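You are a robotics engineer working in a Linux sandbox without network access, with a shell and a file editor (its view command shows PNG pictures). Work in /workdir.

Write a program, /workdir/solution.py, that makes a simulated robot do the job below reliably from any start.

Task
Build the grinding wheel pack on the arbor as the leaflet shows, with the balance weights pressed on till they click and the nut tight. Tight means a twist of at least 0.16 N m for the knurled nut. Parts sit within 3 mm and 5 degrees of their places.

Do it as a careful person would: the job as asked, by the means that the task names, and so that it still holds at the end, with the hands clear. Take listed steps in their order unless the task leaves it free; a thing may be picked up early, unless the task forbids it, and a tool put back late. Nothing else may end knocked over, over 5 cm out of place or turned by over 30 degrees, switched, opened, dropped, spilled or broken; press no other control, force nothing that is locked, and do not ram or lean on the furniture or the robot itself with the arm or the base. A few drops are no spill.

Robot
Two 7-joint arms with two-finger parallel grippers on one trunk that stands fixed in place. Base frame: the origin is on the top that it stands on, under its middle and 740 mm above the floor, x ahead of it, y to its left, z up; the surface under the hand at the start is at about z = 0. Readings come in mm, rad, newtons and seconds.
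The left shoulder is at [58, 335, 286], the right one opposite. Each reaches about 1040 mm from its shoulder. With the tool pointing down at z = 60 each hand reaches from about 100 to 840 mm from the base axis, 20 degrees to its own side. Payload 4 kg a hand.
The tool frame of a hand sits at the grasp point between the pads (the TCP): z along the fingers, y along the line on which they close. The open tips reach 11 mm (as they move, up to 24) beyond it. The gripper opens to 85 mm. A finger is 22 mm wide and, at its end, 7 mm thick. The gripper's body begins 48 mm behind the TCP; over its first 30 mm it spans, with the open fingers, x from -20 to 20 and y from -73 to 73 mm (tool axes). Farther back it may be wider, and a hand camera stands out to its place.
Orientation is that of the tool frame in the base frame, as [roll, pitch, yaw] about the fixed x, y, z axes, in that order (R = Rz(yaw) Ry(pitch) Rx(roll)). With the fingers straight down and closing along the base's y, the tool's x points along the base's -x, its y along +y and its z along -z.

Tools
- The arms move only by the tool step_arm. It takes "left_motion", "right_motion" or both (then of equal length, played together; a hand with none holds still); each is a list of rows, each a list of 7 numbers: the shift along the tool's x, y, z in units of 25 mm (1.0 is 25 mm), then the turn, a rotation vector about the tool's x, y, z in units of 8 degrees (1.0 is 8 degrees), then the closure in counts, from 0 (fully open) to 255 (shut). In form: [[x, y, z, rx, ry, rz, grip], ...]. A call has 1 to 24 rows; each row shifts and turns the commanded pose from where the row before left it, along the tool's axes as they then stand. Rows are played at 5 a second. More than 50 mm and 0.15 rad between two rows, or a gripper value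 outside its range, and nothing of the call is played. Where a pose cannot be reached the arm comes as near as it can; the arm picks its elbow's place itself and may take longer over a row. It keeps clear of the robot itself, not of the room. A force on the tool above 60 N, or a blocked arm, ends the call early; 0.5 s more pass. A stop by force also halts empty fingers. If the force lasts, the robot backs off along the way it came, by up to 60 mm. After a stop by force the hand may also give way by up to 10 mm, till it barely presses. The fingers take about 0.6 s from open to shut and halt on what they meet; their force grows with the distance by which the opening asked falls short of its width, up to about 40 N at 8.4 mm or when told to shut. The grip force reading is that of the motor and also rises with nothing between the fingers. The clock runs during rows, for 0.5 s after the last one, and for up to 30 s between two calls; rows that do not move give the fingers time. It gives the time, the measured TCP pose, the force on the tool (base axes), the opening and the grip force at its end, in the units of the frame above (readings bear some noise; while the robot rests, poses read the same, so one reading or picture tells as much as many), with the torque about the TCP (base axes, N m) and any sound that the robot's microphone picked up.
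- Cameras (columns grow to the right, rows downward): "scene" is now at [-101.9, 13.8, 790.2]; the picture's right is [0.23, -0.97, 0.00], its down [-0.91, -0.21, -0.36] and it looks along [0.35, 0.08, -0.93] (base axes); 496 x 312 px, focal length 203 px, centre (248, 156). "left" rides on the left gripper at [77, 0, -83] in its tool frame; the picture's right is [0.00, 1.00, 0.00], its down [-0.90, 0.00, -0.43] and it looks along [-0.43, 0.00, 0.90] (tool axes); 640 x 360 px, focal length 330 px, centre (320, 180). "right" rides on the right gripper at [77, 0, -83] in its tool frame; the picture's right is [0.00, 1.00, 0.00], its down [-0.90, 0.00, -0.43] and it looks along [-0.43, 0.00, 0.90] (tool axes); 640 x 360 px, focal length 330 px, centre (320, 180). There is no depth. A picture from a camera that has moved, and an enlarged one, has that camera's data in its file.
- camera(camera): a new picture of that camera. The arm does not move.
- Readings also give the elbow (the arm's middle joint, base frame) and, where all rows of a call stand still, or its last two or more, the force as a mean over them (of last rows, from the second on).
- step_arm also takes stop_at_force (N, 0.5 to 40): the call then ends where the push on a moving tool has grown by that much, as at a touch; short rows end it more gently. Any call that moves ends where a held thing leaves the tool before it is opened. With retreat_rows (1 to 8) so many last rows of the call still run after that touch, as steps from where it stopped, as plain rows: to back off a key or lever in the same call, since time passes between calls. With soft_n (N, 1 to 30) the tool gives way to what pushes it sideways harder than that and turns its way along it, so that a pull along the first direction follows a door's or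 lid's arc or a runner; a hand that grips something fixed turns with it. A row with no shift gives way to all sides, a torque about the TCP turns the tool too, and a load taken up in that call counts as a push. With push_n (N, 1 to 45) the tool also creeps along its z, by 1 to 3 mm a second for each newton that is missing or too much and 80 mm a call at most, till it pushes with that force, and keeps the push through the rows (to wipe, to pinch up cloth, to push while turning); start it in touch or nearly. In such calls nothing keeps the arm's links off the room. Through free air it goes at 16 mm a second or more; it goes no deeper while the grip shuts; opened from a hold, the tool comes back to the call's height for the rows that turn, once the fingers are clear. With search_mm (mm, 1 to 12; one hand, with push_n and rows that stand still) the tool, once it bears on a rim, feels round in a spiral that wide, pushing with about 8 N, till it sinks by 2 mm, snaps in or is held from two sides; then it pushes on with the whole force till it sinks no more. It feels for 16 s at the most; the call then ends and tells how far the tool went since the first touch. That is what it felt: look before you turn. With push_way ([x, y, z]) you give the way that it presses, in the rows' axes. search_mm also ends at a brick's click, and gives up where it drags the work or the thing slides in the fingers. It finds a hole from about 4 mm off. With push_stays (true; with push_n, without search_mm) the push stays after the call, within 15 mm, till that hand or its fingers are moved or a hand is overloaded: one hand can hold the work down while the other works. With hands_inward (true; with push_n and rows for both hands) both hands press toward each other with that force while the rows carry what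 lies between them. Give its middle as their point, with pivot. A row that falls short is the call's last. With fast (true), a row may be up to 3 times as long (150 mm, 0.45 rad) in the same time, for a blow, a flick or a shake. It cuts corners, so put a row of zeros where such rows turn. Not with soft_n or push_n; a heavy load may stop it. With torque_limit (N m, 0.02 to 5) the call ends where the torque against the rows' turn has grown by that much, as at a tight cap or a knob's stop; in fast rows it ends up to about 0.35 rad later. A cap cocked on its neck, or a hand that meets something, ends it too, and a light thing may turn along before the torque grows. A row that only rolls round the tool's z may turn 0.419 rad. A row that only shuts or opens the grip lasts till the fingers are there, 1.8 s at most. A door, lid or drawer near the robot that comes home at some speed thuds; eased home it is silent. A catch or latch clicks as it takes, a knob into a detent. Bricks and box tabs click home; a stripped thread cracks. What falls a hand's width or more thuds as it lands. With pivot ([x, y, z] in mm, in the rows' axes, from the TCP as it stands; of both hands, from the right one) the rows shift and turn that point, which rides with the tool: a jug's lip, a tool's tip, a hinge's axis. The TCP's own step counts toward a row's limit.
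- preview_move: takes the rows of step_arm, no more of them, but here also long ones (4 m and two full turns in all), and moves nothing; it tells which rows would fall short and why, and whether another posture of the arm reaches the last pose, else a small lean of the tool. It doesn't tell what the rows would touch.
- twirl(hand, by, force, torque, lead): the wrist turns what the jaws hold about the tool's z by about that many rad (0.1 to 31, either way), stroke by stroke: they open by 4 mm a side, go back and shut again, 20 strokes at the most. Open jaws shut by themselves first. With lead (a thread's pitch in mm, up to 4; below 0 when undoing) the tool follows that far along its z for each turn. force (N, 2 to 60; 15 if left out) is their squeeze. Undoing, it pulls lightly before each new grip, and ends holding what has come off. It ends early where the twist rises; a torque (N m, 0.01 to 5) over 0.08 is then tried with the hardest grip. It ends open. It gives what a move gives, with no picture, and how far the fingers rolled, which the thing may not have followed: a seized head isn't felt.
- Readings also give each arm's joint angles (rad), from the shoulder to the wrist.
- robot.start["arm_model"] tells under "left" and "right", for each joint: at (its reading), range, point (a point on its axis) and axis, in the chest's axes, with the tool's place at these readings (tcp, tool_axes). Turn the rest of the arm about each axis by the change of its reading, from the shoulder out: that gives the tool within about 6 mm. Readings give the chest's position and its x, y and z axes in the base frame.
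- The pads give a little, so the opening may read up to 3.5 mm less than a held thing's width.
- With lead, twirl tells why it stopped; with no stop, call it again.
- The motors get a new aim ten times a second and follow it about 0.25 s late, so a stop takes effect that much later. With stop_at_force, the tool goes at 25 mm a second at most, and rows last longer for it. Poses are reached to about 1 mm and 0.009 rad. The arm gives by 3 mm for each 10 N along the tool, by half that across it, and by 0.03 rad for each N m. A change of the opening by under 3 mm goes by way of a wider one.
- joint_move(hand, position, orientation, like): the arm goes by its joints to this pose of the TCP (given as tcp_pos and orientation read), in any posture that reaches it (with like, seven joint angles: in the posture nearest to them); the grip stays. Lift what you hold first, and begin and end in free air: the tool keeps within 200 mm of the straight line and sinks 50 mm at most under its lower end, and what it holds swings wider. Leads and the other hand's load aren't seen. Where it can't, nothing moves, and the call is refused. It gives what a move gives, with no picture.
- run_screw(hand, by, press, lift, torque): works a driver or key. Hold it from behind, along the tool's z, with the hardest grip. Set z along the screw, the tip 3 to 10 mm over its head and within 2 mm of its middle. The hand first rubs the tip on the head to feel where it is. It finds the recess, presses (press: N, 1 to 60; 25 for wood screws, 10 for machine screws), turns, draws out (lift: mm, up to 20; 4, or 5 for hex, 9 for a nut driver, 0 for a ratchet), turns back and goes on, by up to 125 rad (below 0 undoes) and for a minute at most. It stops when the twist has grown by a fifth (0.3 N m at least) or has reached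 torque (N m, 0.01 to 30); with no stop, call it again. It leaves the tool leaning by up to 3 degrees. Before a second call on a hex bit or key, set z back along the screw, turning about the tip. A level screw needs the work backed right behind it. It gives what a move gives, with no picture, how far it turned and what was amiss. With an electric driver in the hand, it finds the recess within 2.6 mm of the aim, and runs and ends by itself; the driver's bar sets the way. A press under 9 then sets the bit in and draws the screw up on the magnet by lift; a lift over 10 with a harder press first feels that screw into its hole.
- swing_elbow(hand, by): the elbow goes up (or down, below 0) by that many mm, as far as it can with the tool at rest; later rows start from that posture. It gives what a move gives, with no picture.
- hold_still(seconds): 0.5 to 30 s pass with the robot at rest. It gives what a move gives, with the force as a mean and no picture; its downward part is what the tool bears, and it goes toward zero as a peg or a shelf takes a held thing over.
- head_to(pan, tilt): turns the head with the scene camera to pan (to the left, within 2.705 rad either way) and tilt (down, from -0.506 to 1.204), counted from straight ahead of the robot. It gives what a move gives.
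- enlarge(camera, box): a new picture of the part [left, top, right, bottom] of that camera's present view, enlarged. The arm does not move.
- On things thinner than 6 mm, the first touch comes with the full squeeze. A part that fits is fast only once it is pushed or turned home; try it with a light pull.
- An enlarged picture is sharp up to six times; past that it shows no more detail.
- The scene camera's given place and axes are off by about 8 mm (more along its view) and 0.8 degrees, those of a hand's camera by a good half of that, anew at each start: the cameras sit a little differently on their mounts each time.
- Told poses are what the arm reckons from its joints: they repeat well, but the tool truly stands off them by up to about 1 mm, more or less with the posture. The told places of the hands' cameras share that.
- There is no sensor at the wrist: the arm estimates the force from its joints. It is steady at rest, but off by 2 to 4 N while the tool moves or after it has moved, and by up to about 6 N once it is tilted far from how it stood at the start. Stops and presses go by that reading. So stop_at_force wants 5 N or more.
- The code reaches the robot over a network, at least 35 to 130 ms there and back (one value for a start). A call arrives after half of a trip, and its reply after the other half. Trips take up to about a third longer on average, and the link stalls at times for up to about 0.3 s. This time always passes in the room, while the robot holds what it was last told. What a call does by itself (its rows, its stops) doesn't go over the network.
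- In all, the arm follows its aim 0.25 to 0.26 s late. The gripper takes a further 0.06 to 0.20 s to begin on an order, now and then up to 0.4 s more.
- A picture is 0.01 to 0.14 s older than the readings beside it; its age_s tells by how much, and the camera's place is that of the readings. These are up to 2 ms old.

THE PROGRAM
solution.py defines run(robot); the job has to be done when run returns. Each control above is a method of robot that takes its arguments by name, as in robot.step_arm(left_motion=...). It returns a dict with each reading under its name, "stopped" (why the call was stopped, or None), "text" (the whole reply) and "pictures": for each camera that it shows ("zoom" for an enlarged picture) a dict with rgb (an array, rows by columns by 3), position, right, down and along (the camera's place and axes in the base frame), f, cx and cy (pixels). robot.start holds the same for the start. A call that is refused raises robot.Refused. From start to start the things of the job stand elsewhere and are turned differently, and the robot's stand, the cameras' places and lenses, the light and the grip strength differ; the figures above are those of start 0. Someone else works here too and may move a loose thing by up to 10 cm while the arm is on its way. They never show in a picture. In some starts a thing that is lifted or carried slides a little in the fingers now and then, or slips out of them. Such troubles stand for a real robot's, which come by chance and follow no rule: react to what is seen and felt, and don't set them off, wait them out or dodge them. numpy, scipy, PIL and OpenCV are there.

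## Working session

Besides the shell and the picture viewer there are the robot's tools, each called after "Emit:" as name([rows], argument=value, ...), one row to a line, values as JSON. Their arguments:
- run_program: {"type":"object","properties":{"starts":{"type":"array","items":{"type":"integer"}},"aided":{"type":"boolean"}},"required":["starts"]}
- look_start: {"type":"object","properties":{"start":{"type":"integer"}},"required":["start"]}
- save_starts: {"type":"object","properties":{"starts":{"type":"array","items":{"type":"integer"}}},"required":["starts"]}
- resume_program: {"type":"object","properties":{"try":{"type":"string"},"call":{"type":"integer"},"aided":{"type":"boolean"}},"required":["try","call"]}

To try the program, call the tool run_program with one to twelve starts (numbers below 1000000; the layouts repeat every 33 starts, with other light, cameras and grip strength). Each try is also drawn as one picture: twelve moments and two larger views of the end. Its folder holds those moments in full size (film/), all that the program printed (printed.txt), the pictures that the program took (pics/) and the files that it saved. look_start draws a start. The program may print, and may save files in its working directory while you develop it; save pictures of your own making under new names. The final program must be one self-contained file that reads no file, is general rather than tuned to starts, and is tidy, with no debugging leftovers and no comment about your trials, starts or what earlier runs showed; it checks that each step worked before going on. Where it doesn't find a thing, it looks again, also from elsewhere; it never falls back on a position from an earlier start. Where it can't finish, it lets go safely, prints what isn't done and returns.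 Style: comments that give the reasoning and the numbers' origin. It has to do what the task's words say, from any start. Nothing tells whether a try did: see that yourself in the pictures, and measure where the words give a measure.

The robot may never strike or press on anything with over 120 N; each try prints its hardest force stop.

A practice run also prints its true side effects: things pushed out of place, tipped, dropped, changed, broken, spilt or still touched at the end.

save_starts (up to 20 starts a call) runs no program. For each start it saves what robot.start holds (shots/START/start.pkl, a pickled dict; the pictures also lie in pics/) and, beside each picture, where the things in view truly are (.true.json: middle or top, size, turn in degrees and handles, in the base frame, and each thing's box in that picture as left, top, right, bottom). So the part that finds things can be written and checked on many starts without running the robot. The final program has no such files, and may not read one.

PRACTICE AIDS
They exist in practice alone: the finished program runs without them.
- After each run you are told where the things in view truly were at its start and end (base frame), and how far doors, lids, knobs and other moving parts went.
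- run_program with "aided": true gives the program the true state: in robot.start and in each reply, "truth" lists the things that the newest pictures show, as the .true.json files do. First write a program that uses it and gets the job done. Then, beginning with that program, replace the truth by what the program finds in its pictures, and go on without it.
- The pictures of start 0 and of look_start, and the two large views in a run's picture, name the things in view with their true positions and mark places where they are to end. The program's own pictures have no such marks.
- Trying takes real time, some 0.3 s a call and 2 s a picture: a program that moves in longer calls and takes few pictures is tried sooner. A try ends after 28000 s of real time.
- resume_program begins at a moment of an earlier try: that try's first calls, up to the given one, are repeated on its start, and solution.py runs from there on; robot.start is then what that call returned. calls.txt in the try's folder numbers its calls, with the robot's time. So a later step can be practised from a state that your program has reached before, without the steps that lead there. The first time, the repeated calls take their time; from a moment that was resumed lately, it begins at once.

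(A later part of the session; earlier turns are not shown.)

```bash
cd /workdir && cat dev/p2_room.py dev/p3_see.py
```

```text
# ---------------------------------------------------------------------------------------
# Clearance: the robot keeps clear of itself but not of the room, so the room is modelled
# ---------------------------------------------------------------------------------------

# Gripper and wrist as balls (x, y, z, radius; tool frame), sized from the data sheet and
# from what one hand's camera shows of the other hand.
HAND_BALLS = np.array(
    [(x, y, -61, 13) for x in (-8, 8) for y in (-20, 0, 20)]                    # palm
    + [(0, y, -82, 21) for y in (-54, -35, 35, 54)]                             # knuckles
    + [(0, 0, -105, 42), (-42, 0, -104, 30), (55, 0, -115, 24), (82, 0, -103, 29)]  # body, camera
    + [(52, y, -146, 38) for y in (-22, 22)]
    + [(0, 0, z, 54) for z in (-150, -195, -240, -280)], float)
LINK_RADIUS = 70.0      # the links are 45 to 50 mm; the rest covers the elbow's own wandering


def finger_balls(gap):
    tip, half = tip_reach(gap), gap / 2
    one = ([(x, half + 3.6, tip - z, 4.5) for x in (-7, 0, 7) for z in (4, 11)]
           + [(x, half + 8, tip - z, 9) for x in (-4, 4) for z in (20, 32)]
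           + [(0, half + 16, tip - 48, 16), (0, half / 2 + 36, -55, 18)]
           + [(x, half / 2 + 9, -48, 9) for x in (-11, 11)])
    return np.array(one + [(x, -y, z, r) for x, y, z, r in one], float)


def rod_distance(points, a, b):
    along = b - a
    share = ((points - a) * along).sum(-1, keepdims=True) / (along * along).sum(-1, keepdims=True)
    return np.linalg.norm(points - a - np.clip(share, 0, 1) * along, axis=-1)


class Room:
    """All that one arm must not touch.

    Things that end below floor are left out, as is the thing to be grasped: fingertips
    are meant to come within a millimetre or two of those.
    """

    def __init__(self, world, hand, floor=0.0, but=None, idle_joints=None):
        self.world, self.arm = world, hand.arm
        # Upright cylinders (x, y, radius, top): trunk, arm bases, arbor, pack and loose parts.
        posts = [(0, 0, 85, 135)] + [(*h.arm.shoulder[:2], 62, 340) for h in (hand, hand.other)]
        for kind, offset in world.pack():
            x, y, z = world.arbor + offset
            posts += [(x, y, outer + world.doubt, z + top) for _, outer, _, top in kind.solids]
        posts += [(*t.middle[:2], t.reach + t.doubt, t.top) for t in world.loose if t is not but]
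        self.floor = floor + 3      # a measured floor may be that far off
        self.posts = np.array([p for p in posts if p[3] > self.floor], float)
        # The bench stands against a wall, a good 150 mm behind the leaflet and clear of the arms.
        self.to_wall = -level(world.front)
        self.wall = max(self.to_wall[:2] @ world.leaflet[:2] + 150,
                        *(self.to_wall @ h.arm.shoulder + 115 for h in (hand, hand.other)))
        elbow, wrist, tcp, _ = hand.other.arm.forward(hand.other.home if idle_joints is None else idle_joints)
        self.rods = [(np.array([0, 0, 140.0]), np.array([-100, 0, 790.0]), 55),    # the neck
                     (hand.other.arm.shoulder, elbow, 55), (elbow, wrist, 55), (wrist, tcp, 100)]

    def distance(self, points):
        """Distance from points (..., 3) to the nearest obstacle but the table."""
        nearest = np.minimum(self.world.leaflet_distance(points) - 12,     # the doubt about its place
                             self.wall - points @ self.to_wall)
        for a, b, radius in self.rods:
            nearest = np.minimum(nearest, rod_distance(points, a, b) - radius)
        low = points[..., 2] < 450
        spots, posts = points[low], np.full(low.sum(), np.inf)
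        for x, y, radius, top in self.posts:
            out, over = np.hypot(spots[:, 0] - x, spots[:, 1] - y) - radius, spots[:, 2] - top
            posts = np.minimum(posts, np.hypot(np.maximum(out, 0), np.maximum(over, 0)))
        if self.floor < PLATE[2]:
            spots = abs((spots - self.world.arbor) @ about(2, self.world.front))
            outside = np.maximum(spots - (PLATE[0] / 2, PLATE[1] / 2, PLATE[2] + 2), 0)
            posts = np.minimum(posts, np.linalg.norm(outside, axis=-1))
        nearest[low] = np.minimum(nearest[low], posts)
        return nearest

    def hand_clearance(self, tcp, axes, extra):
        """Clearance of the hand with extra balls (fingers, load), for arrays of poses."""
        balls = np.vstack([HAND_BALLS, extra])
        points = tcp[..., None, :] + balls[:, :3] @ np.swapaxes(axes, -1, -2)
        table = (points[..., 2] - balls[:, 3])[..., :len(HAND_BALLS)]
        return np.minimum((self.distance(points) - balls[:, 3]).min(-1), table.min(-1))

    def arm_clearance(self, joints):
        """Clearance of upper arm and forearm, and of the hand from its own upper arm."""
        elbow, wrist, tcp, axes = self.arm.forward(joints)
        shoulder = self.arm.shoulder
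        points = np.stack([shoulder + (elbow - shoulder) * s for s in (0.5, 0.75, 1.0)]
                          + [elbow + (wrist - elbow) * s for s in (0.25, 0.5, 0.75, 1.0)], -2)
        links = np.minimum(self.distance(points), points[..., 2] - 60).min(-1) - LINK_RADIUS
        hand = tcp[..., None, :] + HAND_BALLS[:, :3] @ np.swapaxes(axes, -1, -2)
        own = rod_distance(hand, shoulder, elbow[..., None, :]) - HAND_BALLS[:, 3] - 60
        return np.minimum(links, own.min(-1))

    def clearance(self, joints, extra):
        _, _, tcp, axes = self.arm.forward(joints)
        return np.minimum(self.hand_clearance(tcp, axes, extra), self.arm_clearance(joints))


# ---------------------------------------------------------------------------------------
# Pictures
# ---------------------------------------------------------------------------------------

def lookup(image, pixels):
    """Image values at pixel places (..., 2); a pixel's middle lies at +0.5."""
    flat = (pixels.reshape(-1, 2) - 0.5).astype(np.float32)
    rows = np.resize(flat, (-(-len(flat) // 1024), 1024, 2))     # remap wants a plain 2-d map
    found = cv2.remap(image, rows, None, cv2.INTER_LINEAR, borderMode=cv2.BORDER_REPLICATE)
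    return found.reshape(-1, *image.shape[2:])[:len(flat)].reshape(pixels.shape[:-1] + image.shape[2:])


def log_colour(rgb):
    """In log colour, light and colour cast become offsets; +12 damps the grain in the dark."""
    return np.log(rgb + 12)


def edge_field(log):
    """Edges as cosine and sine of their doubled direction.

    The strength saturates at a step of a few per cent: a faint outline then counts as
    much as a stark one.
    """
    smooth = cv2.GaussianBlur(log, (0, 0), 0.9)
    dx, dy = cv2.Sobel(smooth, -1, 1, 0) / 8, cv2.Sobel(smooth, -1, 0, 1) / 8
    power = (dx * dx + dy * dy).sum(2) + 0.025 ** 2
    return np.array([(dx * dx - dy * dy).sum(2), (2 * dx * dy).sum(2)]) / power


@dataclass
class View:
    """A picture with its camera; the columns of axes are right, down and along."""
    rgb: np.ndarray
    eye: np.ndarray
    axes: np.ndarray
    f: float
    centre: np.ndarray

    @classmethod
    def of(cls, picture, eye=None, axes=None):
        if eye is None:
            eye = np.array(picture["position"], float)
            axes = np.column_stack([picture["right"], picture["down"], picture["along"]])
        return cls(np.asarray(picture["rgb"], np.float32), eye, axes, picture["f"],
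                   np.array([picture["cx"], picture["cy"]]))

    @property
    def size(self):
        return np.array(self.rgb.shape[1::-1])

    def project(self, points):
        seen = (points - self.eye) @ self.axes
        return self.centre + self.f * seen[..., :2] / np.maximum(seen[..., 2:], 1.0)

    def margin(self, pixels):
        """How far pixel places lie inside the picture's border."""
        return np.minimum(pixels, self.size - pixels).min(-1)

    def slide(self, points, z):
        """Where the lines of sight through the points meet height z."""
        return self.eye + (points - self.eye) * (z - self.eye[2]) / (points[..., 2:] - self.eye[2])


class Plan:
    """Pictures from one viewpoint, redrawn as seen from above on a level plane."""

    def __init__(self, views, middle, half, z, step):
        self.view, self.step = views[0], step
        x, y = (np.arange(-h, h + step / 2, step) for h in np.broadcast_to(half, 2))
        self.points = np.stack(np.broadcast_arrays(middle[0] + x, middle[1] + y[:, None], z), -1)
        rgb = np.zeros(self.points.shape, np.float32)
        best = np.zeros(rgb.shape[:2])
        for view in views:
            pixels = view.project(self.points)
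            margin = view.margin(pixels)
            better = margin > best
            if better.any():
                rgb[better] = lookup(view.rgb, pixels[better])
                best[better] = margin[better]
        self.seen = best > 0
        self.log = log_colour(rgb)
        self.cos, self.sin = edge_field(self.log) * self.seen

    def circles(self, radius):
        """For each place, how well edges follow a circle of this radius round it (0 to 1)."""
        n = int(radius / self.step) + 2
        y, x = np.mgrid[-n:n + 1, -n:n + 1] * self.step
        ring = np.exp(-2 * ((np.hypot(x, y) - radius) / self.step) ** 2)
        ring, angle = ring / ring.sum(), 2 * np.arctan2(y, x)
        return (cv2.filter2D(self.cos, -1, ring * np.cos(angle))
                + cv2.filter2D(self.sin, -1, ring * np.sin(angle))).clip(0)

    def peaks(self, score, least, apart):
        """(score, place) of the local maxima, the best first."""
        tops = (score == ndimage.maximum_filter(score, int(2 * apart / self.step) | 1)) & (score > least)
        return sorted(zip(score[tops], self.points[tops]), key=lambda peak: -peak[0])

    def read(self, image, spots):
        """Values of a map of this plan at these places."""
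        return lookup(image, (spots - self.points[0, 0])[..., :2] / self.step + 0.5)

    def ring(self, middle, inner, outer):
        """Log colours on a ring, in 24 directions at 3 radii."""
        spots = middle + level(HEADINGS)[:, None] * np.linspace(inner, outer, 3)[:, None]
        return self.read(self.log, spots).reshape(-1, 3)


def outline(pieces, eye, screens=()):
    """Points and tangents of those edges of (kind, offset) pieces that the eye sees."""
    points, tangents = [], []
    for kind, offset in pieces:
        for radius, z in kind.edges:
            angles = np.linspace(0, 2 * np.pi, int(np.clip(4 * radius, 24, 72)), endpoint=False)
            points.append(offset + radius * level(angles) + z * UP)
            tangents.append(level(angles + np.pi / 2))
        x, y, _ = eye - offset
        for (_, radius, low, high), side in product(kind.solids, (-1, 1)):
            if np.hypot(x, y) > radius + 15:
                heights = np.arange(low + 1.5, high - 0.5, 1.5)[:, None]
                grazed = level(np.arctan2(y, x) + side * np.arccos(radius / np.hypot(x, y)))
                points.append(offset + radius * grazed + heights * UP)
                tangents.append(np.ones_like(heights) * UP)
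    points, tangents = np.vstack(points), np.vstack(tangents)
    rays = eye - points
    flat, rise = rays[:, :2], np.where(abs(rays[:, 2]) < 1e-6, 1e-6, rays[:, 2])
    hidden, skin = np.zeros(len(points), bool), 0.2
    for kind, offset in [*pieces, *screens]:
        start = points - offset
        nearest = -(start[:, :2] * flat).sum(1) / (flat * flat).sum(1).clip(1e-6)
        for inner, outer, low, high in kind.solids:
            # The stretch of each ray that lies at the solid's height, and its radii there.
            enter, leave = np.sort((np.array([[low + skin], [high - skin]]) - start[:, 2]) / rise, 0).clip(0, 1)
            radii = [np.linalg.norm(start[:, :2] + flat * t[:, None], axis=1)
                     for t in (nearest.clip(enter, leave), enter, leave)]
            hidden |= (leave > enter) & (radii[0] < outer - skin) & (np.maximum(*radii[1:]) > inner + skin)
    return points[~hidden], tangents[~hidden]


@dataclass
class Fit:
    at: np.ndarray
    axes: np.ndarray
    support: float      # share of the model's edge points that the picture shows within a pixel
    count: int = 0      # of the model's edge points in view

    @property
    def score(self):
        """Compares different models: a point that is found counts for one, a missed one against."""
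        return self.count * (2 * self.support - 1) if self.count else -np.inf


def best_shift(log, pixels, normals, reach, shrink):
    """The pixel shift that lays most model edges on like edges of the shrunken picture."""
    field = edge_field(cv2.resize(log, None, fx=1 / shrink, fy=1 / shrink, interpolation=cv2.INTER_AREA))
    n, (height, width) = int(reach / shrink) + 1, field.shape[1:]
    column, row = np.minimum(pixels // shrink, (width - 1, height - 1)).astype(int).T
    doubled, score = 2 * np.arctan2(normals[:, 1], normals[:, 0]), 0
    for plane, weights in zip(field, (np.cos(doubled), np.sin(doubled))):
        template = np.zeros(plane.shape, np.float32)
        np.add.at(template, (row, column), weights)
        score = score + cv2.matchTemplate(np.pad(plane, n), template, cv2.TM_CCORR)
    return (np.array(np.unravel_index(score.argmax(), score.shape))[::-1] - n) * float(shrink)


def edge_offsets(log, pixels, normals, expected, width):
    """How far along its normal each model edge has an edge of the picture, and how surely."""
    steps = np.arange(-3 * width - 3, 3 * width + 3.1, 0.25)
    offsets = expected[:, None] + steps
    spots = pixels[:, None] + offsets[..., None] * normals[:, None]
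    along = (normals[:, ::-1] * (1, -1))[:, None]
    profile = sum(lookup(log, spots + k * along) for k in (-2, -1, 0, 1, 2)) / 5
    slope = np.linalg.norm(ndimage.gaussian_filter1d(profile, 3.0, axis=1, order=1), axis=2) * 4
    crest = (slope > np.roll(slope, 1, 1)) & (slope >= np.roll(slope, -1, 1))
    weight = crest * slope ** 2 / (slope ** 2 + 0.035 ** 2) * np.exp(-0.5 * (steps / width) ** 2)
    total = weight.sum(1) + 1e-9
    return (weight * offsets).sum(1) / total, total / (total + 0.15)


def fit(view, model, at, axes, give, reach):
    """Moves a model till its edges lie on the picture's.

    model(eye) gives edge points and tangents in the model's own frame; give is how far
    it may well be shifted and turned along its axes, reach how far to search across.
    """
    log, give, change = log_colour(view.rgb), np.array(give, float), np.zeros(6)
    per_mm = view.f / np.linalg.norm(at + axes @ model((view.eye - at) @ axes)[0].mean(0) - view.eye)

    def pose(change):
        return at + axes @ (change * give)[:3], axes @ turn((change * give)[3:])

    def draw(change, points):
        origin, rot = pose(change)
        return view.project(origin + points @ rot.T)

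    shrink = max(1, round(0.4 * per_mm))
    for stage, width in enumerate((2.0 * shrink, 1.5 * shrink, shrink, 0.7 * shrink + 0.3, 1.0, 0.8, 0.8)):
        origin, rot = pose(change)
        points, tangents = model((view.eye - origin) @ rot)
        inside = view.margin(draw(change, points)) > 3
        if inside.sum() < 20:
            return Fit(at, axes, 0.0)
        points, tangents = points[inside], tangents[inside]
        pixels = draw(change, points)
        normals = unit(draw(change, points + 0.01 * tangents) - pixels)[:, ::-1] * (1, -1)
        slopes = np.stack([((draw(change + 1e-3 * e, points) - pixels) * normals).sum(1) / 1e-3
                           for e in np.eye(6)], 1)
        expected = np.zeros(len(points))
        if stage == 0:
            expected = normals @ best_shift(log, pixels, normals, reach * per_mm, shrink)
        offsets, sure = edge_offsets(log, pixels, normals, expected, width)
        # Neighbouring points share their errors, so each counts as if twice as unsure.
        weighted = slopes.T * sure / (2 * width) ** 2
        change = change + np.linalg.solve(weighted @ slopes + np.eye(6), weighted @ offsets - change)
    return Fit(*pose(change), float(np.mean((sure > 0.6) & (abs(offsets) < 1.0))), len(points))
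```

```bash
cd /workdir && cat dev/p4_find.py dev/p5_plan.py
```

```text
# ---------------------------------------------------------------------------------------
# Finding things
# ---------------------------------------------------------------------------------------

CAMERA_EYE = np.array([77.0, 0.0, -84.0])       # the hand camera's usual place on the tool
CAMERA_AXES = about(1, -25.45 * DEG) @ about(2, 90 * DEG)


def finger_outline(gap):
    """The fingers' outline as their own camera sees it, in the tool frame.

    A pad is 21.9 mm wide and 7.2 mm thick, with corners rounded by 5.3 mm.
    """
    half, corner, thick, tip = 10.94, 5.32, 7.23, 10.25
    points, tangents = [], []
    for side in (-1, 1):
        y, x0, z0 = side * gap / 2, half - corner, tip - corner
        rows = ([((x, y, tip), (1, 0, 0)) for x in np.linspace(-x0, x0, 12)]
                + [((-half, y, z), (0, 0, 1)) for z in np.linspace(z0 - 1, tip - 28, 20)]
                + [((-x0 - corner * np.sin(a), y, z0 + corner * np.cos(a)), (np.cos(a), 0, np.sin(a)))
                   for a in np.linspace(0.2, 1.4, 8)]
                + [((x0 + corner * 0.82, y + side * d, z0 + corner * 0.57), (0, 1, 0))
                   for d in np.linspace(1, thick - 1, 14)]
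                + [((half, y + side * thick, z), (0, 0, 1)) for z in np.linspace(z0 - 1, tip - 11, 6)])
        points += [row[0] for row in rows]
        tangents += [row[1] for row in rows]
    return np.array(points), np.array(tangents, float)


def fit_mount(picture, gap):
    """The camera's true place on the tool, from where the open fingers show in its picture."""
    points, tangents = finger_outline(gap)
    model = ((points - CAMERA_EYE) @ CAMERA_AXES, tangents @ CAMERA_AXES)
    view = View.of(picture, np.zeros(3), np.eye(3))
    # The data sheet's errors, 5 mm and 0.45 degrees, are larger along the view: try many depths.
    best = max((fit(view, lambda eye: model, depth * UP, np.eye(3), [3, 3, 6] + [0.0045] * 3, 12.0)
                for depth in np.arange(-21.0, 22.0, 3.0)), key=lambda found: found.support)
    axes = CAMERA_AXES @ best.axes.T
    return Fit(CAMERA_EYE - axes @ best.at, axes, best.support)


def tint(log):
    """Log colours as brightness, green over red and blue over red."""
    return log @ np.array([[1 / 3, -1, -1], [1 / 3, 1, 0], [1 / 3, 0, 1]], np.float32)


def table_colour(view):
    """The table's log colour in this camera, from the stretch before the robot's trunk."""
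    pixels = view.project(np.array(list(product(range(150, 460, 10), range(-250, 260, 10), [0]))))
    return np.median(lookup(log_colour(view.rgb), pixels[view.margin(pixels) > 0]), axis=0)


def is_table(log, table):
    """Shade and sheen change the table's brightness much, its hue little."""
    return (abs(tint(log - table) - (-0.1, 0, 0)) < (0.65, 0.07, 0.14)).all(-1)


def find_plate(plan, table):
    """The arbor's foot and the heading of a long side of its plate (either one)."""
    small = tint(cv2.resize(plan.log, None, fx=0.25, fy=0.25, interpolation=cv2.INTER_AREA) - table)
    bare = cv2.resize(is_table(plan.log, table).astype(np.float32), small.shape[1::-1], interpolation=cv2.INTER_AREA)
    y, x = np.mgrid[-24:25, -24:25] * 4 * plan.step
    inside, outside = np.hypot(x, y) < 46, abs(np.hypot(x, y) - 84) < 10
    # Coarsely: a dark grey patch with table all round it.
    dark = ((abs(small[..., 0] + 1.0) < 0.8) & (small[..., 2] > 0.15)).astype(np.float32)
    patch = cv2.filter2D(dark, -1, inside / inside.sum()) * cv2.filter2D(bare, -1, outside / outside.sum())
    tops = np.argwhere((patch == ndimage.maximum_filter(patch, 25)) & (patch > 0.15))
    tops = sorted(tops, key=lambda top: -patch[tuple(top)])[:4]
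    # Finely: the plate's straight edges and its four screws, at any turn.
    screws = plan.circles(SCREW.radius)
    along = np.linspace(-0.42, 0.42, 16)[:, None]
    sides = np.array([(side / 2 * np.eye(3)[i] + along * np.eye(3)[1 - i]) * PLATE
                      for i in (0, 1) for side in (-1, 1)])
    shifts = np.array(list(product(np.arange(-16, 17, 1.5), np.arange(-16, 17, 1.5), [0])))
    best = (0.0, None, None)
    for (row, column), heading in product(tops, np.arange(0, 180, 3) * DEG):
        middles = plan.points[4 * row, 4 * column] + shifts
        rot = about(2, heading).T
        spots = middles[:, None, None] + sides @ rot
        across = np.cos(2 * heading) * plan.read(plan.cos, spots) + np.sin(2 * heading) * plan.read(plan.sin, spots)
        score = (across.mean(2) @ [1, 1, -1, -1] / 4 + plan.read(screws, middles[:, None] + SCREWS @ rot).mean(1)) / 2
        best = max(best, (score.max(), middles[score.argmax()], heading), key=lambda entry: entry[0])
    if best[0] < 0.45:
        return None
    return plan.view.slide(best[1], PLATE[2]) * (1, 1, 0), best[2]


def find_leaflet(view, table, arbor):
    """The leaflet's x, y and heading: white paper with the dark "from above" panel on it."""
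    def on_face(us, ss):
        """u runs to the reader's right from the middle, s up the face, which leans by 30 degrees."""
        return np.array([(-LEAFLET[1] / 2 + s / 2, -u, 4 + s * 0.866) for u, s in product(us, ss)])

    spread = np.linspace(-195, 195, 14)
    groups = (on_face([118, 185], [22, 47, 72]), on_face([95, 202], [20, 47, 75]),      # panel, beside it
              on_face(spread[:10], [9]), on_face([-200, 200], [40, 90]),                # foot and sides
              np.array([(-LEAFLET[1] / 2 - 12, u, 0) for u in spread]),                 # table before it
              on_face([50], [229]), on_face([-151], [141]), on_face([150], [141]))      # wheels, flange
    colours = tint(cv2.GaussianBlur(log_colour(view.rgb), (0, 0), 0.8) - table)

    def score(places):
        rot = np.swapaxes(about(2, places[:, 2]), 1, 2)
        panel, beside, foot, sides, before, green, pink, blue = (
            lookup(colours, view.project((places * (1, 1, 0))[:, None] + group @ rot)) for group in groups)
        paper = np.concatenate([beside, foot, sides], 1)
        white = np.minimum(paper[..., 0] + 0.1, paper[..., 2] * 1.5).clip(-0.3, 0.35).mean(1)
        hues = (green[:, 0, 1] - pink[:, 0, 1]).clip(0, 0.4) + (blue[:, 0, 2] - 0.3).clip(0, 0.4)
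        return (3 * white - panel[..., 0].clip(-0.7, 0.3).mean(1) + 0.5 * hues
                - 3 * abs(before[..., 2]).clip(0, 0.3).mean(1))

    # It stands within sight of the arbor and faces it, more or less.
    grid = np.mgrid[-420:421:12, -420:421:12, -36:37:6].reshape(3, -1).T * (1, 1, DEG)
    grid = grid[abs(np.hypot(grid[:, 0], grid[:, 1]) - 310) < 110]
    grid += np.column_stack([np.full((len(grid), 2), arbor[:2]), np.arctan2(grid[:, 1], grid[:, 0])])
    best = grid[score(grid).argmax()]
    grid = best + np.mgrid[-15:16:2.5, -15:16:2.5, -8:9].reshape(3, -1).T * (1, 1, DEG)
    scores = score(grid)
    return tuple(grid[scores > scores.max() - 0.05].mean(0)) if scores.max() > 1.0 else None


def by_colour(shape, face):
    """The kind of a part of that shape whose face has this tint against the table, or None."""
    bright, green, blue = face
    if shape is GREEN:      # the wheels and the balance flange are of one size
        rules = ((BLUE, blue > 0.55 and blue - green > 0.25), (GREEN, green > 0.22),
                 (PINK, green < -0.14), (CREAM, bright > 0.1 and blue > -0.15))
        return next((kind for kind, holds in rules if holds), None)
    grey = abs(green - 0.08) < 0.17 and -0.15 < blue < 0.8      # a glare is clipped and loses its hue
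    holds = {BACK: grey and bright < -0.3, SPACER: grey and bright > -0.45, NUT: grey, WEIGHT: blue < -0.15}
    return shape if holds[shape] else None


def find_parts(plan, table):
    """The parts that stand upright on the table in this plan."""
    found = []
    for shape, outer, bore, least in ((GREEN, 28.7, 8.8, 0.45), (BACK, 21.7, 8.8, 0.5), (SPACER, 17.7, 8.8, 0.6),
                                      (NUT, 15.7, 6.8, 0.6), (WEIGHT, 5.8, 3.0, 0.45)):
        # The top face is nearer to the camera than the plan's plane, so it looks larger.
        scale = (plan.view.eye[2] - plan.points[0, 0, 2]) / (plan.view.eye[2] - shape.height)
        outer, bore = outer * scale, bore * scale
        for score, place in plan.peaks(np.sqrt(plan.circles(outer) * plan.circles(bore)), least, outer):
            round_it = plan.ring(place, outer + 8, outer + 16)
            bare = is_table(round_it, table)
            if bare.mean() < 0.4:
                continue
            ground = np.median(round_it[bare], axis=0)
            rim = bore + (outer - bore) * np.array([0.65, 0.85] if shape is GREEN else [0.3, 0.8])
            face, hole = (tint(np.median(plan.ring(place, *radii), axis=0) - ground) for radii in (rim, (0, bore / 2)))
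            kind = by_colour(shape, face)
            if kind is None or (kind is WEIGHT and hole[0] > -0.4):
                continue
            # A wheel's label passes for a small ring too; the nut's deep bore is darker than a ring's.
            score += 0.2 if shape is GREEN else 0.1 * np.clip(-hole[0] - 0.7, -1, 1) if kind is NUT else 0
            found.append((score, Thing(kind, plan.view.slide(place, kind.height) * (1, 1, 0))))
    parts = []
    for _, thing in sorted(found, key=lambda entry: -entry[0]):
        if not any(thing.overlaps(other, 8) for other in parts):
            parts.append(thing)
    return parts


def odd_patches(plan, table, hulls):
    """(area, place) of each patch that is neither table nor one of the known hulls."""
    odd = cv2.morphologyEx((plan.seen & ~is_table(plan.log, table)).astype(np.uint8), cv2.MORPH_CLOSE, np.ones((3, 3)))
    corner = plan.points[0, 0]
    for hull in hulls:
        shape = cv2.convexHull(((plan.view.slide(hull, corner[2]) - corner)[:, :2] / plan.step).astype(np.int32))
        cv2.fillConvexPoly(odd, shape, 0)
        cv2.polylines(odd, [shape], True, 0, 8)
    _, _, stats, middles = cv2.connectedComponentsWithStats(cv2.morphologyEx(odd, cv2.MORPH_OPEN, np.ones((4, 4))))
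    return [(area * plan.step ** 2, corner + np.append(middle * plan.step, 0))
            for area, middle in zip(stats[1:, cv2.CC_STAT_AREA], middles[1:])]


def fit_thing(view, thing, give, reach):
    """The part as fitted, and the fit; give counts along and about the base axes, through its middle."""
    pieces, foot = thing.pieces(), thing.at - thing.middle

    def model(eye):
        points, tangents = outline(pieces, (eye - foot) @ thing.axes)
        return foot + points @ thing.axes.T, tangents @ thing.axes.T

    found = fit(view, model, thing.middle, np.eye(3), give, reach)
    return replace(thing, at=found.at + found.axes @ foot, axes=found.axes @ thing.axes), found


def find_pins(view, flange):
    """The heading, in the balance flange's own axes, at which its pins show best."""
    own = replace(view, eye=(view.eye - flange.at) @ flange.axes, axes=flange.axes.T @ view.axes)
    plan, angles = Plan([own], (0, 0), 30, BLUE.height + PIN.height, 0.25), np.arange(360) * DEG
    ends = plan.read(sum(plan.circles(radius) for radius, _ in PIN.edges), PIN_CIRCLE * level(angles))
    return angles[ends.reshape(3, 120).sum(0).argmax()]


def settle(thing):
    """A part in its plainest form: the right way up if either will do, and square if nearly so."""
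    axis, kind = thing.axes[:, 2], thing.kind
    if kind.two_way and axis[2] < 0:
        axis = -axis
    # One that leans on the lowest neighbour, a 9 mm ring, rises by twice this much across its width.
    lean = np.arccos(axis[2].clip(-1, 1))
    if 2 * kind.radius * np.sin(lean) < 4.5:
        axis, lean = UP, np.pi * (axis[2] < 0)
    plain = Thing.resting(kind, np.zeros(3), lean, heading_of(axis))
    plain.spin = thing.spin_in(plain.axes)
    plain.at += thing.middle - plain.middle
    return plain


def has_colour(view, thing, table):
    """Whether the band inside the part's outline has the colour of its kind."""
    middle = view.project(thing.middle)
    border = cv2.convexHull(view.project(thing.hull).astype(np.float32))[:, 0]
    band = lookup(log_colour(view.rgb), middle + (border - middle) * np.array([0.75, 0.82, 0.9])[:, None, None])
    face = tint(np.median(band, axis=(0, 1)) - table)
    if thing.kind.radius > BACK.radius:
        return by_colour(GREEN, face) is thing.kind
    return (face[2] < -0.1) == (thing.kind is WEIGHT)      # the other small parts differ in shape


def find_pose(view, guess, reach):
    """The part as it rests near the guess, and its fit; one that has fallen may lie any way."""
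    kind, spot = guess.kind, np.append(guess.middle[:2], guess.floor)
    give = [reach, reach, 3, 0.15, 0.15, 0.15]

    def best(things, give, reach):
        return max((fit_thing(view, thing, give, reach) for thing in things), key=lambda entry: entry[1].score)

    # The flange's pins would multiply the poses to try, so its body is fitted first.
    body = replace(kind, pins=False)
    thing, found = best([replace(guess, kind=body)], give, reach)
    if found.support < 0.8:
        leans = (25, 55, 90) if kind.radius > kind.height else (90,)
        poses = [(0, 0), (180, 0), *product(leans, range(0, 360, 20))]
        others = [Thing.resting(body, spot, *np.radians(pose)) for pose in poses]
        thing, found = best([thing, *others], give, reach)
    tries = [replace(thing, kind=kind)]
    if kind.pins:
        tries.append(replace(tries[0], at=2 * thing.middle - thing.at, axes=thing.axes @ about(1, np.pi)))
        tries = [replace(face, spin=find_pins(view, face)) for face in tries]
    # A long search treats the shape as flat, so a short one from its result has to follow.
    thing, found = best(tries, [2, 2, 3, 0.05, 0.05, 0.1], 1.0)
    # Its distance comes from its size alone, which is good to some 0.15 mm on the radius.
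    thing = settle(thing)
    to_table = view.slide(thing.middle, thing.middle[2] - thing.floor) - thing.middle
    if np.linalg.norm(to_table) < 2 + 0.15 * np.linalg.norm(thing.middle - view.eye) / kind.radius:
        thing.at += to_table
    return thing, found


# ---------------------------------------------------------------------------------------
# Planning
# ---------------------------------------------------------------------------------------

SWIVELS = np.array([0, -20, 20, -40, 40, -60, 60]) * DEG
PARK = np.array([0.0, 0.05, 0.0, 0.95, 0.0, 1.85, 0.0])    # folded, the hand 580 mm over the table
SPAN = (262.0, 722.0)   # the elbow allows 243 to 735 mm from shoulder to wrist
SPARE_GAP = 14.0        # the fingers open this much wider than a part to go round it


@dataclass
class Load:
    """A part in the fingers: its foot and its axes in the tool frame."""
    thing: Thing
    at: np.ndarray
    axes: np.ndarray
    rest: float = None      # if it can't go to its seat in this grasp: the lean to set it down at
    attempts: int = 0       # to seat it

    @classmethod
    def planned(cls, thing, tilt, rest=None):
        """The grasp at this tilt from its axis, with the pads' lowest corner at the kind's grip_z."""
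        tip, axes = tip_reach(2 * thing.kind.radius), tool_axes(0.0, tilt).T
        up, corner = axes[:, 2], np.array([-11.0, 0.0, tip])
        # Only the low corner of a leaning pad reaches a flat part, so the part's axis goes there.
        through = np.array([-5.7 * min(1.0, tilt / (25 * DEG)), 0.0, tip - 5.3])
        return cls(thing, through + up * ((corner - through) @ up - thing.kind.grip_z), axes, rest)

    @classmethod
    def turning(cls, thing, tilt, rest):
        """A grasp in which the part can rest on its side and on the end that the fingers point to."""
        kind, axes = thing.kind, tool_axes(0.0, tilt)
        way, corner = axes[:, 2], 11 * abs(axes[:, 0])
        # The middle of the pads' front edge goes 8 mm past the middle of the widest stretch,
        # unless a corner would then come within 1 mm of the table in either pose.  That leaves
        # too little of a weight to hold, so it is let fall for the last 3 mm as it is stood up.
        edge = np.mean(kind.solids[-1][2:]) * UP + 8 * way
        clear = -3.0 if kind is WEIGHT else 1.0
        for axis, sign, limit in ((0, -1, kind.radius - 1), (0, 1, kind.radius - 1),
                                  (2, -1, -clear), (2, 1, rims(thing.pieces())[:, 2].max() - clear)):
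            if sign * way[axis] > 0.1:
                edge[axis] = sign * min(sign * edge[axis], limit - corner[axis])
        return cls(thing, tip_reach(2 * kind.radius) * UP - edge @ axes, axes.T, rest)

    def poses(self, feet, frames):
        """TCP places and tool axes that give the part these feet and axes."""
        axes = frames @ self.axes.T
        return feet - axes @ self.at, axes

    def upright(self, feet, headings):
        return self.poses(feet, about(2, headings))

    def picks(self, headings):
        """TCP places and tool axes round the part as it lies, and how far its floor has raised them."""
        thing, half = self.thing, (self.gap + SPARE_GAP) / 2 + 7
        tcp, axes = self.poses(thing.at, thing.axes @ about(2, headings))
        lowest = tcp[..., 2] + axes[..., 2, 2] * tip_reach(self.gap) - abs(axes[..., 2, :2]) @ (11, half)
        raised = np.maximum(thing.floor + 0.8 - lowest, 0)
        return tcp + raised[..., None] * UP, axes, raised

    @property
    def gap(self):
        return 2 * self.thing.kind.radius

    def balls(self):
        kind = self.thing.kind
        middle = self.at + self.axes[:, 2] * kind.height / 2
        return np.vstack([finger_balls(self.gap), [*middle, np.hypot(kind.radius, kind.height / 2)]])


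@dataclass
class Options:
    """For each heading of a job at one place: its cost and the posture to begin it in."""
    headings: np.ndarray
    cost: np.ndarray
    joints: np.ndarray

    def best(self):
        i = self.cost.argmin()
        return self.headings[i], self.joints[i]


def rate(room, hand, headings, tcps, axes, gap):
    """Rates going through tool places (step, heading, 3) with these axes (heading, 3, 3)."""
    arm, options = hand.arm, Options(headings, np.full(len(axes), np.inf), np.zeros((len(axes), 7)))
    near = room.hand_clearance(tcps, axes, finger_balls(gap)).min(0)
    span = arm.span(tcps, axes)
    spare = np.minimum(span - SPAN[0], SPAN[1] - span).min(0)
    fits = (near > 1.5) & (spare > 0)
    for tcp, rot in hand.refused:
        fits &= (np.linalg.norm(tcps - tcp, axis=-1).min(0) > 60) | ((axes * rot).sum((1, 2)) < 2.9)
    if not fits.any():
        return options
    postures = arm.inverse(tcps[:, fits, None], axes[fits, None], SWIVELS)  # branch, step, heading, swivel
    slack = arm.slack(postures).min(1)
    links = room.arm_clearance(postures[0]).min(0)
    smooth = abs(np.diff(postures, axis=1)).max((1, -1)) < 1.2
    first = postures[:, 0]
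    # Each margin costs the more the thinner it is; plain postures near the present one are cheap.
    cost = (0.4 / (slack.clip(0) + 0.05) + 30 / (links.clip(0) + 10) + abs(SWIVELS)
            + abs(first) @ [0.1, 0, 0.25, 0, 0.25, 0, 0.15] + 0.2 * abs(first - hand.joints).max(-1))
    cost = np.where((slack > 0.12) & (links > 0) & smooth, cost, np.inf)
    cost, first = (np.moveaxis(a, 1, 0).reshape(fits.sum(), -1, *a.shape[3:]) for a in (cost, first))
    options.cost[fits] = cost.min(1) + 30 / (near[fits] + 2) + 20 / (spare[fits] + 10)
    options.joints[fits] = first[np.arange(len(first)), cost.argmin(1)]
    return options


def route(room, start, goal, extra):
    """Postures that lead from start to goal by straight joint moves, or None."""
    arm = room.arm
    ends = np.array([start, goal])
    margin = min(15.0, room.clearance(ends, extra).min() - 3)
    lowest = min(120.0, arm.forward(ends)[2][:, 2].min() - 15)

    def free(a, b, samples):
        line = a[..., None, :] + (b - a)[..., None, :] * np.linspace(0, 1, samples)[:, None]
        _, _, tcp, axes = arm.forward(line)
        span = arm.span(tcp, axes)
        return ((room.clearance(line, extra) > margin) & (tcp[..., 2] > lowest) & (span > 250)).all(-1)

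    def surely_free(path):
        return all(free(a, b, int(abs(b - a).max() / 0.02) + 3) for a, b in zip(path, path[1:]))

    def length(*path):
        """How far the hand and the elbow travel; sampled, since straight joint moves swing out."""
        line = np.concatenate([np.linspace(a, b, 6) for a, b in zip(path, path[1:])])
        elbow, _, tcp, _ = arm.forward(line)
        steps = [np.linalg.norm(np.diff(p, axis=0), axis=-1).sum(0) for p in (tcp, elbow, line)]
        return steps[0] + 0.3 * steps[1] + 60 * steps[2]

    if surely_free(ends):
        return [goal]
    # Detours: postures strewn round the straight move and toward the parked one, ever wider.
    random = np.random.default_rng(0)
    for spread in (0.12, 0.25, 0.5):
        share, rise = random.random((2, 300, 1))
        vias = start + (goal - start) * (1.4 * share - 0.2).clip(0, 1)
        vias[:, 1::2] += ((PARK * arm.sign - vias) * rise * 2 * spread)[:, 1::2]
        vias = (vias + random.normal(0, spread, vias.shape)).clip(arm.low + 0.1, arm.high - 0.1)
        vias = vias[room.clearance(vias, extra) > 25]
        starts, goals = np.broadcast_to(start, vias.shape), np.broadcast_to(goal, vias.shape)
        out, back = free(starts, vias, 14), free(vias, goals, 14)
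        paths = [[start, via, goal] for via in vias[out & back]]
        if not paths and out.any() and back.any():
            a, b = random.choice(vias[out], 150), random.choice(vias[back], 150)
            paths = [[start, p, q, goal] for p, q, ok in zip(a, b, free(a, b, 14)) if ok]
        for path in sorted(paths, key=lambda path: length(*path))[:20]:
            if surely_free(path):
                return path[1:]
    return None


def legs(arm, start, goal):
    """Splits a straight joint move so that joint_move has no cause to take another way."""
    line = np.linspace(start, goal, 11)
    tcp = arm.forward(line)[2]
    bulge = np.linalg.norm(tcp - np.linspace(tcp[0], tcp[-1], 11), axis=1).max()
    if bulge < 100 and tcp[:, 2].min() > min(tcp[0, 2], tcp[-1, 2]) - 25 and abs(goal - start).max() < 2:
        return [goal]
    return legs(arm, start, line[5]) + legs(arm, line[5], goal)
```

```bash
cd /workdir && cat dev/p6_hand.py dev/p9_debug.py dev/drop.py dev/mk.sh dev/mkdrop.sh dev/off.py dev/t24.py
```

```text
# ---------------------------------------------------------------------------------------
# A hand with its arm and camera
# ---------------------------------------------------------------------------------------

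class Slipped(Trouble):
    """The part has left the fingers somewhere over the spot."""

    def __init__(self, kind, spot):
        super().__init__(f"the {kind.name} slipped out of the fingers")
        self.kind, self.spot = kind, spot


class Declined(Trouble):
    """The robot would not carry out a call."""


class Link:
    """Passes calls to the robot and keeps its latest readings."""

    def __init__(self, robot):
        self.robot, self.state = robot, robot.start

    def __call__(self, tool, **arguments):
        try:
            reply = getattr(self.robot, tool)(**arguments)
        except self.robot.Refused as refusal:
            raise Declined(f"{tool} was refused: {refusal}") from None
        if "left_tcp_pos" in reply:
            self.state = reply
        return reply

    def enlarged(self, camera, wide, low, high):
        """The picture of at least the pixel box low to high of that camera's wide view."""
        size = wide.size * np.clip(((high - low) / wide.size).max(), 1 / 6, 1)
        corner = ((low + high - size) / 2).clip(0, wide.size - size)
        box = [float(v) for v in (*corner, *(corner + size))]
        return self("enlarge", camera=camera, box=box)["pictures"]["zoom"]


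class Hand:
    def __init__(self, link, side):
        self.link, self.side = link, side
        self.arm = Arm(link.state["arm_model"][side], link.state["chest position"])
        self.home = PARK * self.arm.sign
        self.other = None
        self.lens = link.state["pictures"][side]
        self.mount = fit_mount(self.lens, self.gap)
        self.counts = 0
        self.load = None
        self.refused = []       # tool poses that the arm could not take

    tcp = property(lambda self: np.array(self.link.state[self.side + "_tcp_pos"], float))
    joints = property(lambda self: np.array(self.link.state[self.side + "_joint angles"], float))
    heard = property(lambda self: "snap" in str(self.link.state.get("heard")))
    gap = property(lambda self: float(self.link.state[self.side + "_finger_gap"]))

    @property
    def axes(self):
        return Rotation.from_euler("xyz", self.link.state[self.side + "_orientation"]).as_matrix()

    @property
    def foot(self):
        """Where the foot of the held part is."""
        return self.tcp + self.axes @ self.load.at

    @property
    def parked(self):
        return np.linalg.norm(self.tcp - self.arm.forward(self.home)[2]) < 20

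    def act(self, tool, **arguments):
        start, reply = self.tcp, self.link(tool, **arguments)
        # The pads give by up to 3.5 mm; a smaller opening than that means empty fingers.
        if self.load and self.gap < self.load.gap - 5:
            kind, self.load = self.load.thing.kind, None
            raise Slipped(kind, (start + self.tcp) / 2 * (1, 1, 0))
        return reply

    def rows(self, rows, **options):
        rows = [[*(float(v) for v in row), self.counts] for row in rows]
        return self.act("step_arm", **{self.side + "_motion": rows}, **options)

    def rest(self, count=3, **options):
        return self.rows(np.zeros((count, 6)), **options)

    def move(self, tcp, axes=None, step=20.0, **options):
        """Goes in a straight line, step mm to a row; tells whether it met something."""
        start, shift = self.axes, tcp - self.tcp
        spin = np.zeros(3) if axes is None else Rotation.from_matrix(start.T @ axes).as_rotvec()
        n = int(max(np.linalg.norm(shift) / step, np.linalg.norm(spin) / 0.1)) + 1
        rows = [[*(shift / n @ start @ turn(spin * i / n) / 25), *(spin / n / (8 * DEG))] for i in range(n)]
        for i in range(0, n, 24):
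            if self.rows(rows[i:i + 24], **options)["stopped"]:
                return True
        return False

    def go(self, tcp, axes=None, step=20.0):
        """A move through free air, which has to arrive."""
        met = self.move(tcp, axes, step)
        if not met and np.linalg.norm(self.tcp - tcp) > 2.5:
            met = self.move(tcp, axes, step)    # after a press the rows start from an aim that lay off
        if met or np.linalg.norm(self.tcp - tcp) > 5:
            self.refused.append((tcp, self.axes if axes is None else axes))
            raise Trouble(f"the {self.side} hand did not get where it was sent")

    def open_to(self, gap):
        self.counts = int(np.clip(round(255 * (1 - gap / 85)), 0, 255))
        self.rest(1)

    def twirl(self, by, torque, **options):
        """Turns what stands between the fingers; tells whether the twist rose to that torque."""
        reply = self.act("twirl", hand=self.side, by=float(by), torque=torque, **options)
        self.counts = int(255 * (1 - self.gap / 85))
        return "torque" in str(reply["stopped"])

    def travel(self, room, goal):
        path = route(room, self.joints, goal, self.load.balls() if self.load else finger_balls(self.gap))
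        if path is None:
            self.refused.append(self.arm.forward(goal)[2:])
            raise Trouble(f"the {self.side} arm has no free way")
        self.follow(path)

    def follow(self, path):
        for via in path:
            for joints in legs(self.arm, self.joints, via):
                self.swing(joints)

    def swing(self, joints, halvings=3):
        """One joint move.  Near a straight wrist the robot finds its way only over short ones."""
        _, _, tcp, axes = self.arm.forward(joints)
        try:
            reply = self.act("joint_move", hand=self.side, position=tcp.tolist(), like=joints.tolist(),
                             orientation=Rotation.from_matrix(axes).as_euler("xyz").tolist())
        except Declined:
            if halvings == 0:
                self.refused.append((tcp, axes))
                raise
            self.swing((self.joints + joints) / 2, halvings - 1)
            self.swing(joints, halvings - 1)
            return
        if reply["stopped"]:
            raise Trouble(f"the {self.side} arm was stopped: {reply['stopped']}")

    @property
    def camera_pose(self):
        """From the TCP and the measured mount: the told place is off by several mm."""
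        return self.tcp + self.axes @ self.mount.at, self.axes @ self.mount.axes

    def view(self, points=None, border=6.0):
        """A picture, enlarged round the points with a border of so many mm if they are given."""
        eye, axes = self.camera_pose
        if points is None:
            return View.of(self.link("camera", camera=self.side)["pictures"][self.side], eye, axes)
        wide = View.of(self.lens, eye, axes)
        points = points.reshape(-1, 3)
        pixels = wide.project(points)
        extra = border * wide.f / np.linalg.norm(points - eye, axis=1).min()
        return View.of(self.link.enlarged(self.side, wide, pixels.min(0) - extra, pixels.max(0) + extra), eye, axes)

    def view_of(self, thing, reach):
        """A picture of all the space that a part may fill, however it lies."""
        size = np.hypot(thing.kind.radius, thing.kind.height / 2)
        return self.view(thing.middle + size * np.vstack([level(HEADINGS), UP, -UP]), reach + 2)

    def measure(self, pieces, at, axes, give, reach, screens=()):
        """Fits pieces that are expected at this pose, in a picture enlarged round them."""
        def model(eye):
            return outline(pieces, eye, screens)

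        view = self.view(at + model((self.camera_pose[0] - at) @ axes)[0] @ axes.T, reach + 2)
        fits = [fit(view, model, at, axes, give, reach)]
        if reach > 8:   # a long search treats the shape as flat, so a short one from its result follows
            fits.append(fit(view, model, fits[0].at * (1, 1, 0) + at * UP, axes, give, 4.0))
        return max(fits, key=lambda found: found.support)


# ---- development only ----
import pickle as _pk
from PIL import Image as _Im
np.set_printoptions(precision=2, suppress=True, linewidth=200)
import builtins as _b
_log = open('log.txt', 'w')
def print(*a):
    _b.print(*a, file=_log, flush=True)
    if str(a[0]).startswith(('Trouble', 'Giving', 'Not done', 'Done', '!')): _b.print(*(str(x)[:110] for x in a))
_fit0, _call0, _n, _quiet = fit, Link.__call__, [0], [0]
def _show(view, points, text, **more):
    _n[0] += 1
    im = view.rgb.astype(np.uint8).copy()
    for u, v in view.project(points) - .5:
        if abs(u) < 1e4 and abs(v) < 1e4: cv2.circle(im, (int(u * 16), int(v * 16)), 6, (255, 0, 255), -1, cv2.LINE_AA, 4)
    cv2.putText(im, f"{_n[0]} {text}", (5, 22), 0, .7, (255, 255, 0), 2)
    _Im.fromarray(im).save(f"fit{_n[0]:03d}.jpg", quality=88)
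    _pk.dump(dict(rgb=view.rgb.astype(np.uint8), eye=view.eye, axes=view.axes, f=view.f, centre=view.centre, **more), open(f"fit{_n[0]:03d}.pkl", "wb"))
def fit(view, model, at, axes, give, reach):
    f = _fit0(view, model, at, axes, give, reach)
    if np.any(view.eye) and not _quiet[0]:
        _show(view, f.at + model((view.eye - f.at) @ f.axes)[0] @ f.axes.T, f"{f.support:.2f}", at=at, rot=axes, give=give, reach=reach)
        print(f"   fit{_n[0]:03d} sup {f.support:.2f} at {f.at} moved {f.at - at} turned {Rotation.from_matrix(axes.T @ f.axes).as_rotvec() / DEG}")
    return f
def _say(t): return f"{t.kind.name} mid {t.middle} floor {t.floor:.1f} lean {t.lean / DEG:.0f} head {heading_of(t.axes[:, 2]) / DEG:.0f} spin {t.spin / DEG:.0f}"
_pose0 = find_pose
def find_pose(view, guess, reach):
    _quiet[0] = 1
    t, f = _pose0(view, guess, reach)
    _quiet[0] = 0
    _show(view, t.at + outline(t.pieces(), (view.eye - t.at) @ t.axes)[0] @ t.axes.T, f"{f.support:.2f} lean {t.lean / DEG:.0f}",
          kind=guess.kind.name, at=guess.at, rot=guess.axes, reach=reach)
    print(f"   pose{_n[0]:03d} sup {f.support:.2f} n {f.count} {_say(t)} from {guess.middle} reach {reach:.0f}")
    return t, f
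def _call(self, tool, **a):
    try: r = _call0(self, tool, **a)
    except Declined as e:
        print('   REFUSED', tool, str(e)[:200], a.get('hand'), np.array(a.get('position', 0)), np.array(a.get('like', 0))); raise
    _n.append(0)
    h = a.get('hand') or ('left' if 'left_motion' in a else 'right' if 'right_motion' in a else None)
    if h:
        known = ('left', 'right', 'chest', 'head', 'pict', 'truth', 'text', 'time')
        opts = {k: v for k, v in a.items() if k not in ('hand', 'left_motion', 'right_motion', 'position', 'orientation', 'like')}
        print(f"  #{len(_n) - 1} {r['time_s']} {tool} {h[0]} {opts or ''} {r[h + '_tcp_pos']} F{r[h + '_contact_force']} T{r[h + '_wrist_torque'][2]} gap {r[h + '_finger_gap']}/{r[h + '_grasp_force']}",
              {k: str(v).replace('stopped in row', 'row').replace('the force on the tool changed by as much as was asked', 'force').split('; the comm')[0][:150] for k, v in r.items() if not k.startswith(known + ('stopped in', 'stopped (')) and v} or '',
              f"dq {abs(np.array(r[h + '_joint angles']) - a['like']).max():.2f}" if 'like' in a else '')
    return r
Link.__call__ = _call

_scan0 = Job.scan
def _scan(self, hand=None, wanted=None):
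    _scan0(self, hand, wanted)
    print('   scan', hand and hand.side, self.world.arbor, [(t.kind.name[:9], *np.round(t.middle[:2]).astype(int).tolist(), t.doubt) for t in self.world.loose])
Job.scan = _scan
_choose0 = Job.choose
def _choose(self, things, seat):
    c = _choose0(self, things, seat)
    print('   plan', c.hand.side, _say(c.load.thing), 'tilt %.0f' % (np.arctan2(c.load.axes[2, 0], -c.load.axes[2, 2]) / DEG), 'cost %.1f' % c.cost, 'phi %.0f' % (c.heading / DEG), 'rest', c.load.rest and round(c.load.rest / DEG), 'ready' * int(c.ready))
    return c
Job.choose = _choose


# ---- development only: let parts fall on purpose to practise the recovery ----
_rng = np.random.default_rng()
_drops = dict(DROPS)
_line0 = Job.line_up
def _line(self, hand, seat):
    if _drops.get(seat.kind.name, 0) > 0:
        _drops[seat.kind.name] -= 1
        load = hand.load
        o = self.seat_options(hand, load, seat)
        path = route(Room(self.world, hand), hand.joints, o.best()[1], load.balls())
        share = min(1.0, _rng.uniform(0.0, 1.25))
        line = np.concatenate([np.linspace(a, b, 20) for a, b in zip([hand.joints] + path, path)])
        k = int(share * (len(line) - 1))
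        self.park(hand.other)
        hand.follow(path[:k // 20] + [line[k]])
        t = _rng.normal(0, TUMBLE, 2)
        hand.counts = int(255 * (1 - (load.gap + 8) / 85)); hand.load = None
        v = _rng.normal(0, 0.15, 2)
        hand.rows([[v[0], v[1], 0, t[0] * .3, t[1], 0]] * 3)
        print(f"! dropped {seat.kind.name} at {hand.tcp.round()} share {share:.2f}")
        raise Slipped(seat.kind, hand.tcp * (1, 1, 0))
    return _line0(self, hand, seat)
Job.line_up = _line
#!/bin/bash
# mk.sh last-part [nodebug]
cd /workdir/dev
cat p1_geom.py p2_room.py p3_see.py p4_find.py p5_plan.py p6_hand.py $1 > ../solution.py
[ -z "$2" ] && cat p9_debug.py >> ../solution.py
python3 -m pyflakes ../solution.py 2>/dev/null; python3 -c "import ast;ast.parse(open('/workdir/solution.py').read())"
#!/bin/bash
cd /workdir; dev/mk.sh p7_job.py; echo -e "\nDROPS = $1\nTUMBLE = ${2:-0.4}" >> solution.py; cat dev/drop.py >> solution.py
import pickle
exec(open('/workdir/dev/tl.py').read())
class FakeLink:
    def __init__(s,st): s.state=dict(st)
def offline(start,arbor,front=None):
    st=pickle.load(open(f'/workdir/shots/{start%33}/start.pkl','rb'))
    link=FakeLink(st); hs=[]
    for side in SIDES:
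        h=Hand.__new__(Hand); h.link,h.side=link,side; h.arm=Arm(st['arm_model'][side],st['chest position']); h.home=PARK*h.arm.sign; h.refused=[]; h.load=None
        _,_,tcp,ax=h.arm.forward(h.home); link.state[side+'_tcp_pos']=tcp; link.state[side+'_joint angles']=h.home; link.state[side+'_orientation']=Rotation.from_matrix(ax).as_euler('xyz'); hs.append(h)
    hs[0].other,hs[1].other=hs[1],hs[0]
    job=Job.__new__(Job); job.link,job.hands=link,hs; job.ghosts=[]; job.lost={}
    things,leaf=truth(start)
    front=front if front is not None else round((leaf[2]+np.pi)/(np.pi/2))*np.pi/2
    job.world=World(np.array([*arbor[:2],0.]),0.0,front,leaf,[],list(STACK),front,2)
    return job,things
exec(open('/workdir/dev/off.py').read())
job,things=offline(14,(230,-179),31*DEG)
print(job.world.leaflet)
t=Thing.resting(WEIGHT,np.array([309.7,-212.5,0]),86*DEG,-4*DEG); job.world.loose=[t,Thing(NUT,np.array([305,-25,0.]))]
for hand in job.hands:
  for load,extra in job.grasps(t):
    tcp,axes,raised=load.picks(HEADINGS)
    room=Room(job.world,hand,0,t)
    for i in (0,12):
        if axes[i,2,2]>0: continue
        over=tcp[i]+25*UP; P=np.stack([over-60*axes[i,:,2],over,tcp[i]])
        o=job.table_options(hand,load,t,HEADINGS,tcp,axes)
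        print(hand.side,round(np.arctan2(load.axes[2,0],-load.axes[2,2])/DEG),i,axes[i,:,2],'raised %.1f'%raised[i],room.hand_clearance(P,axes[i],finger_balls(26)),hand.arm.span(P,axes[i]),o.cost[i])
```

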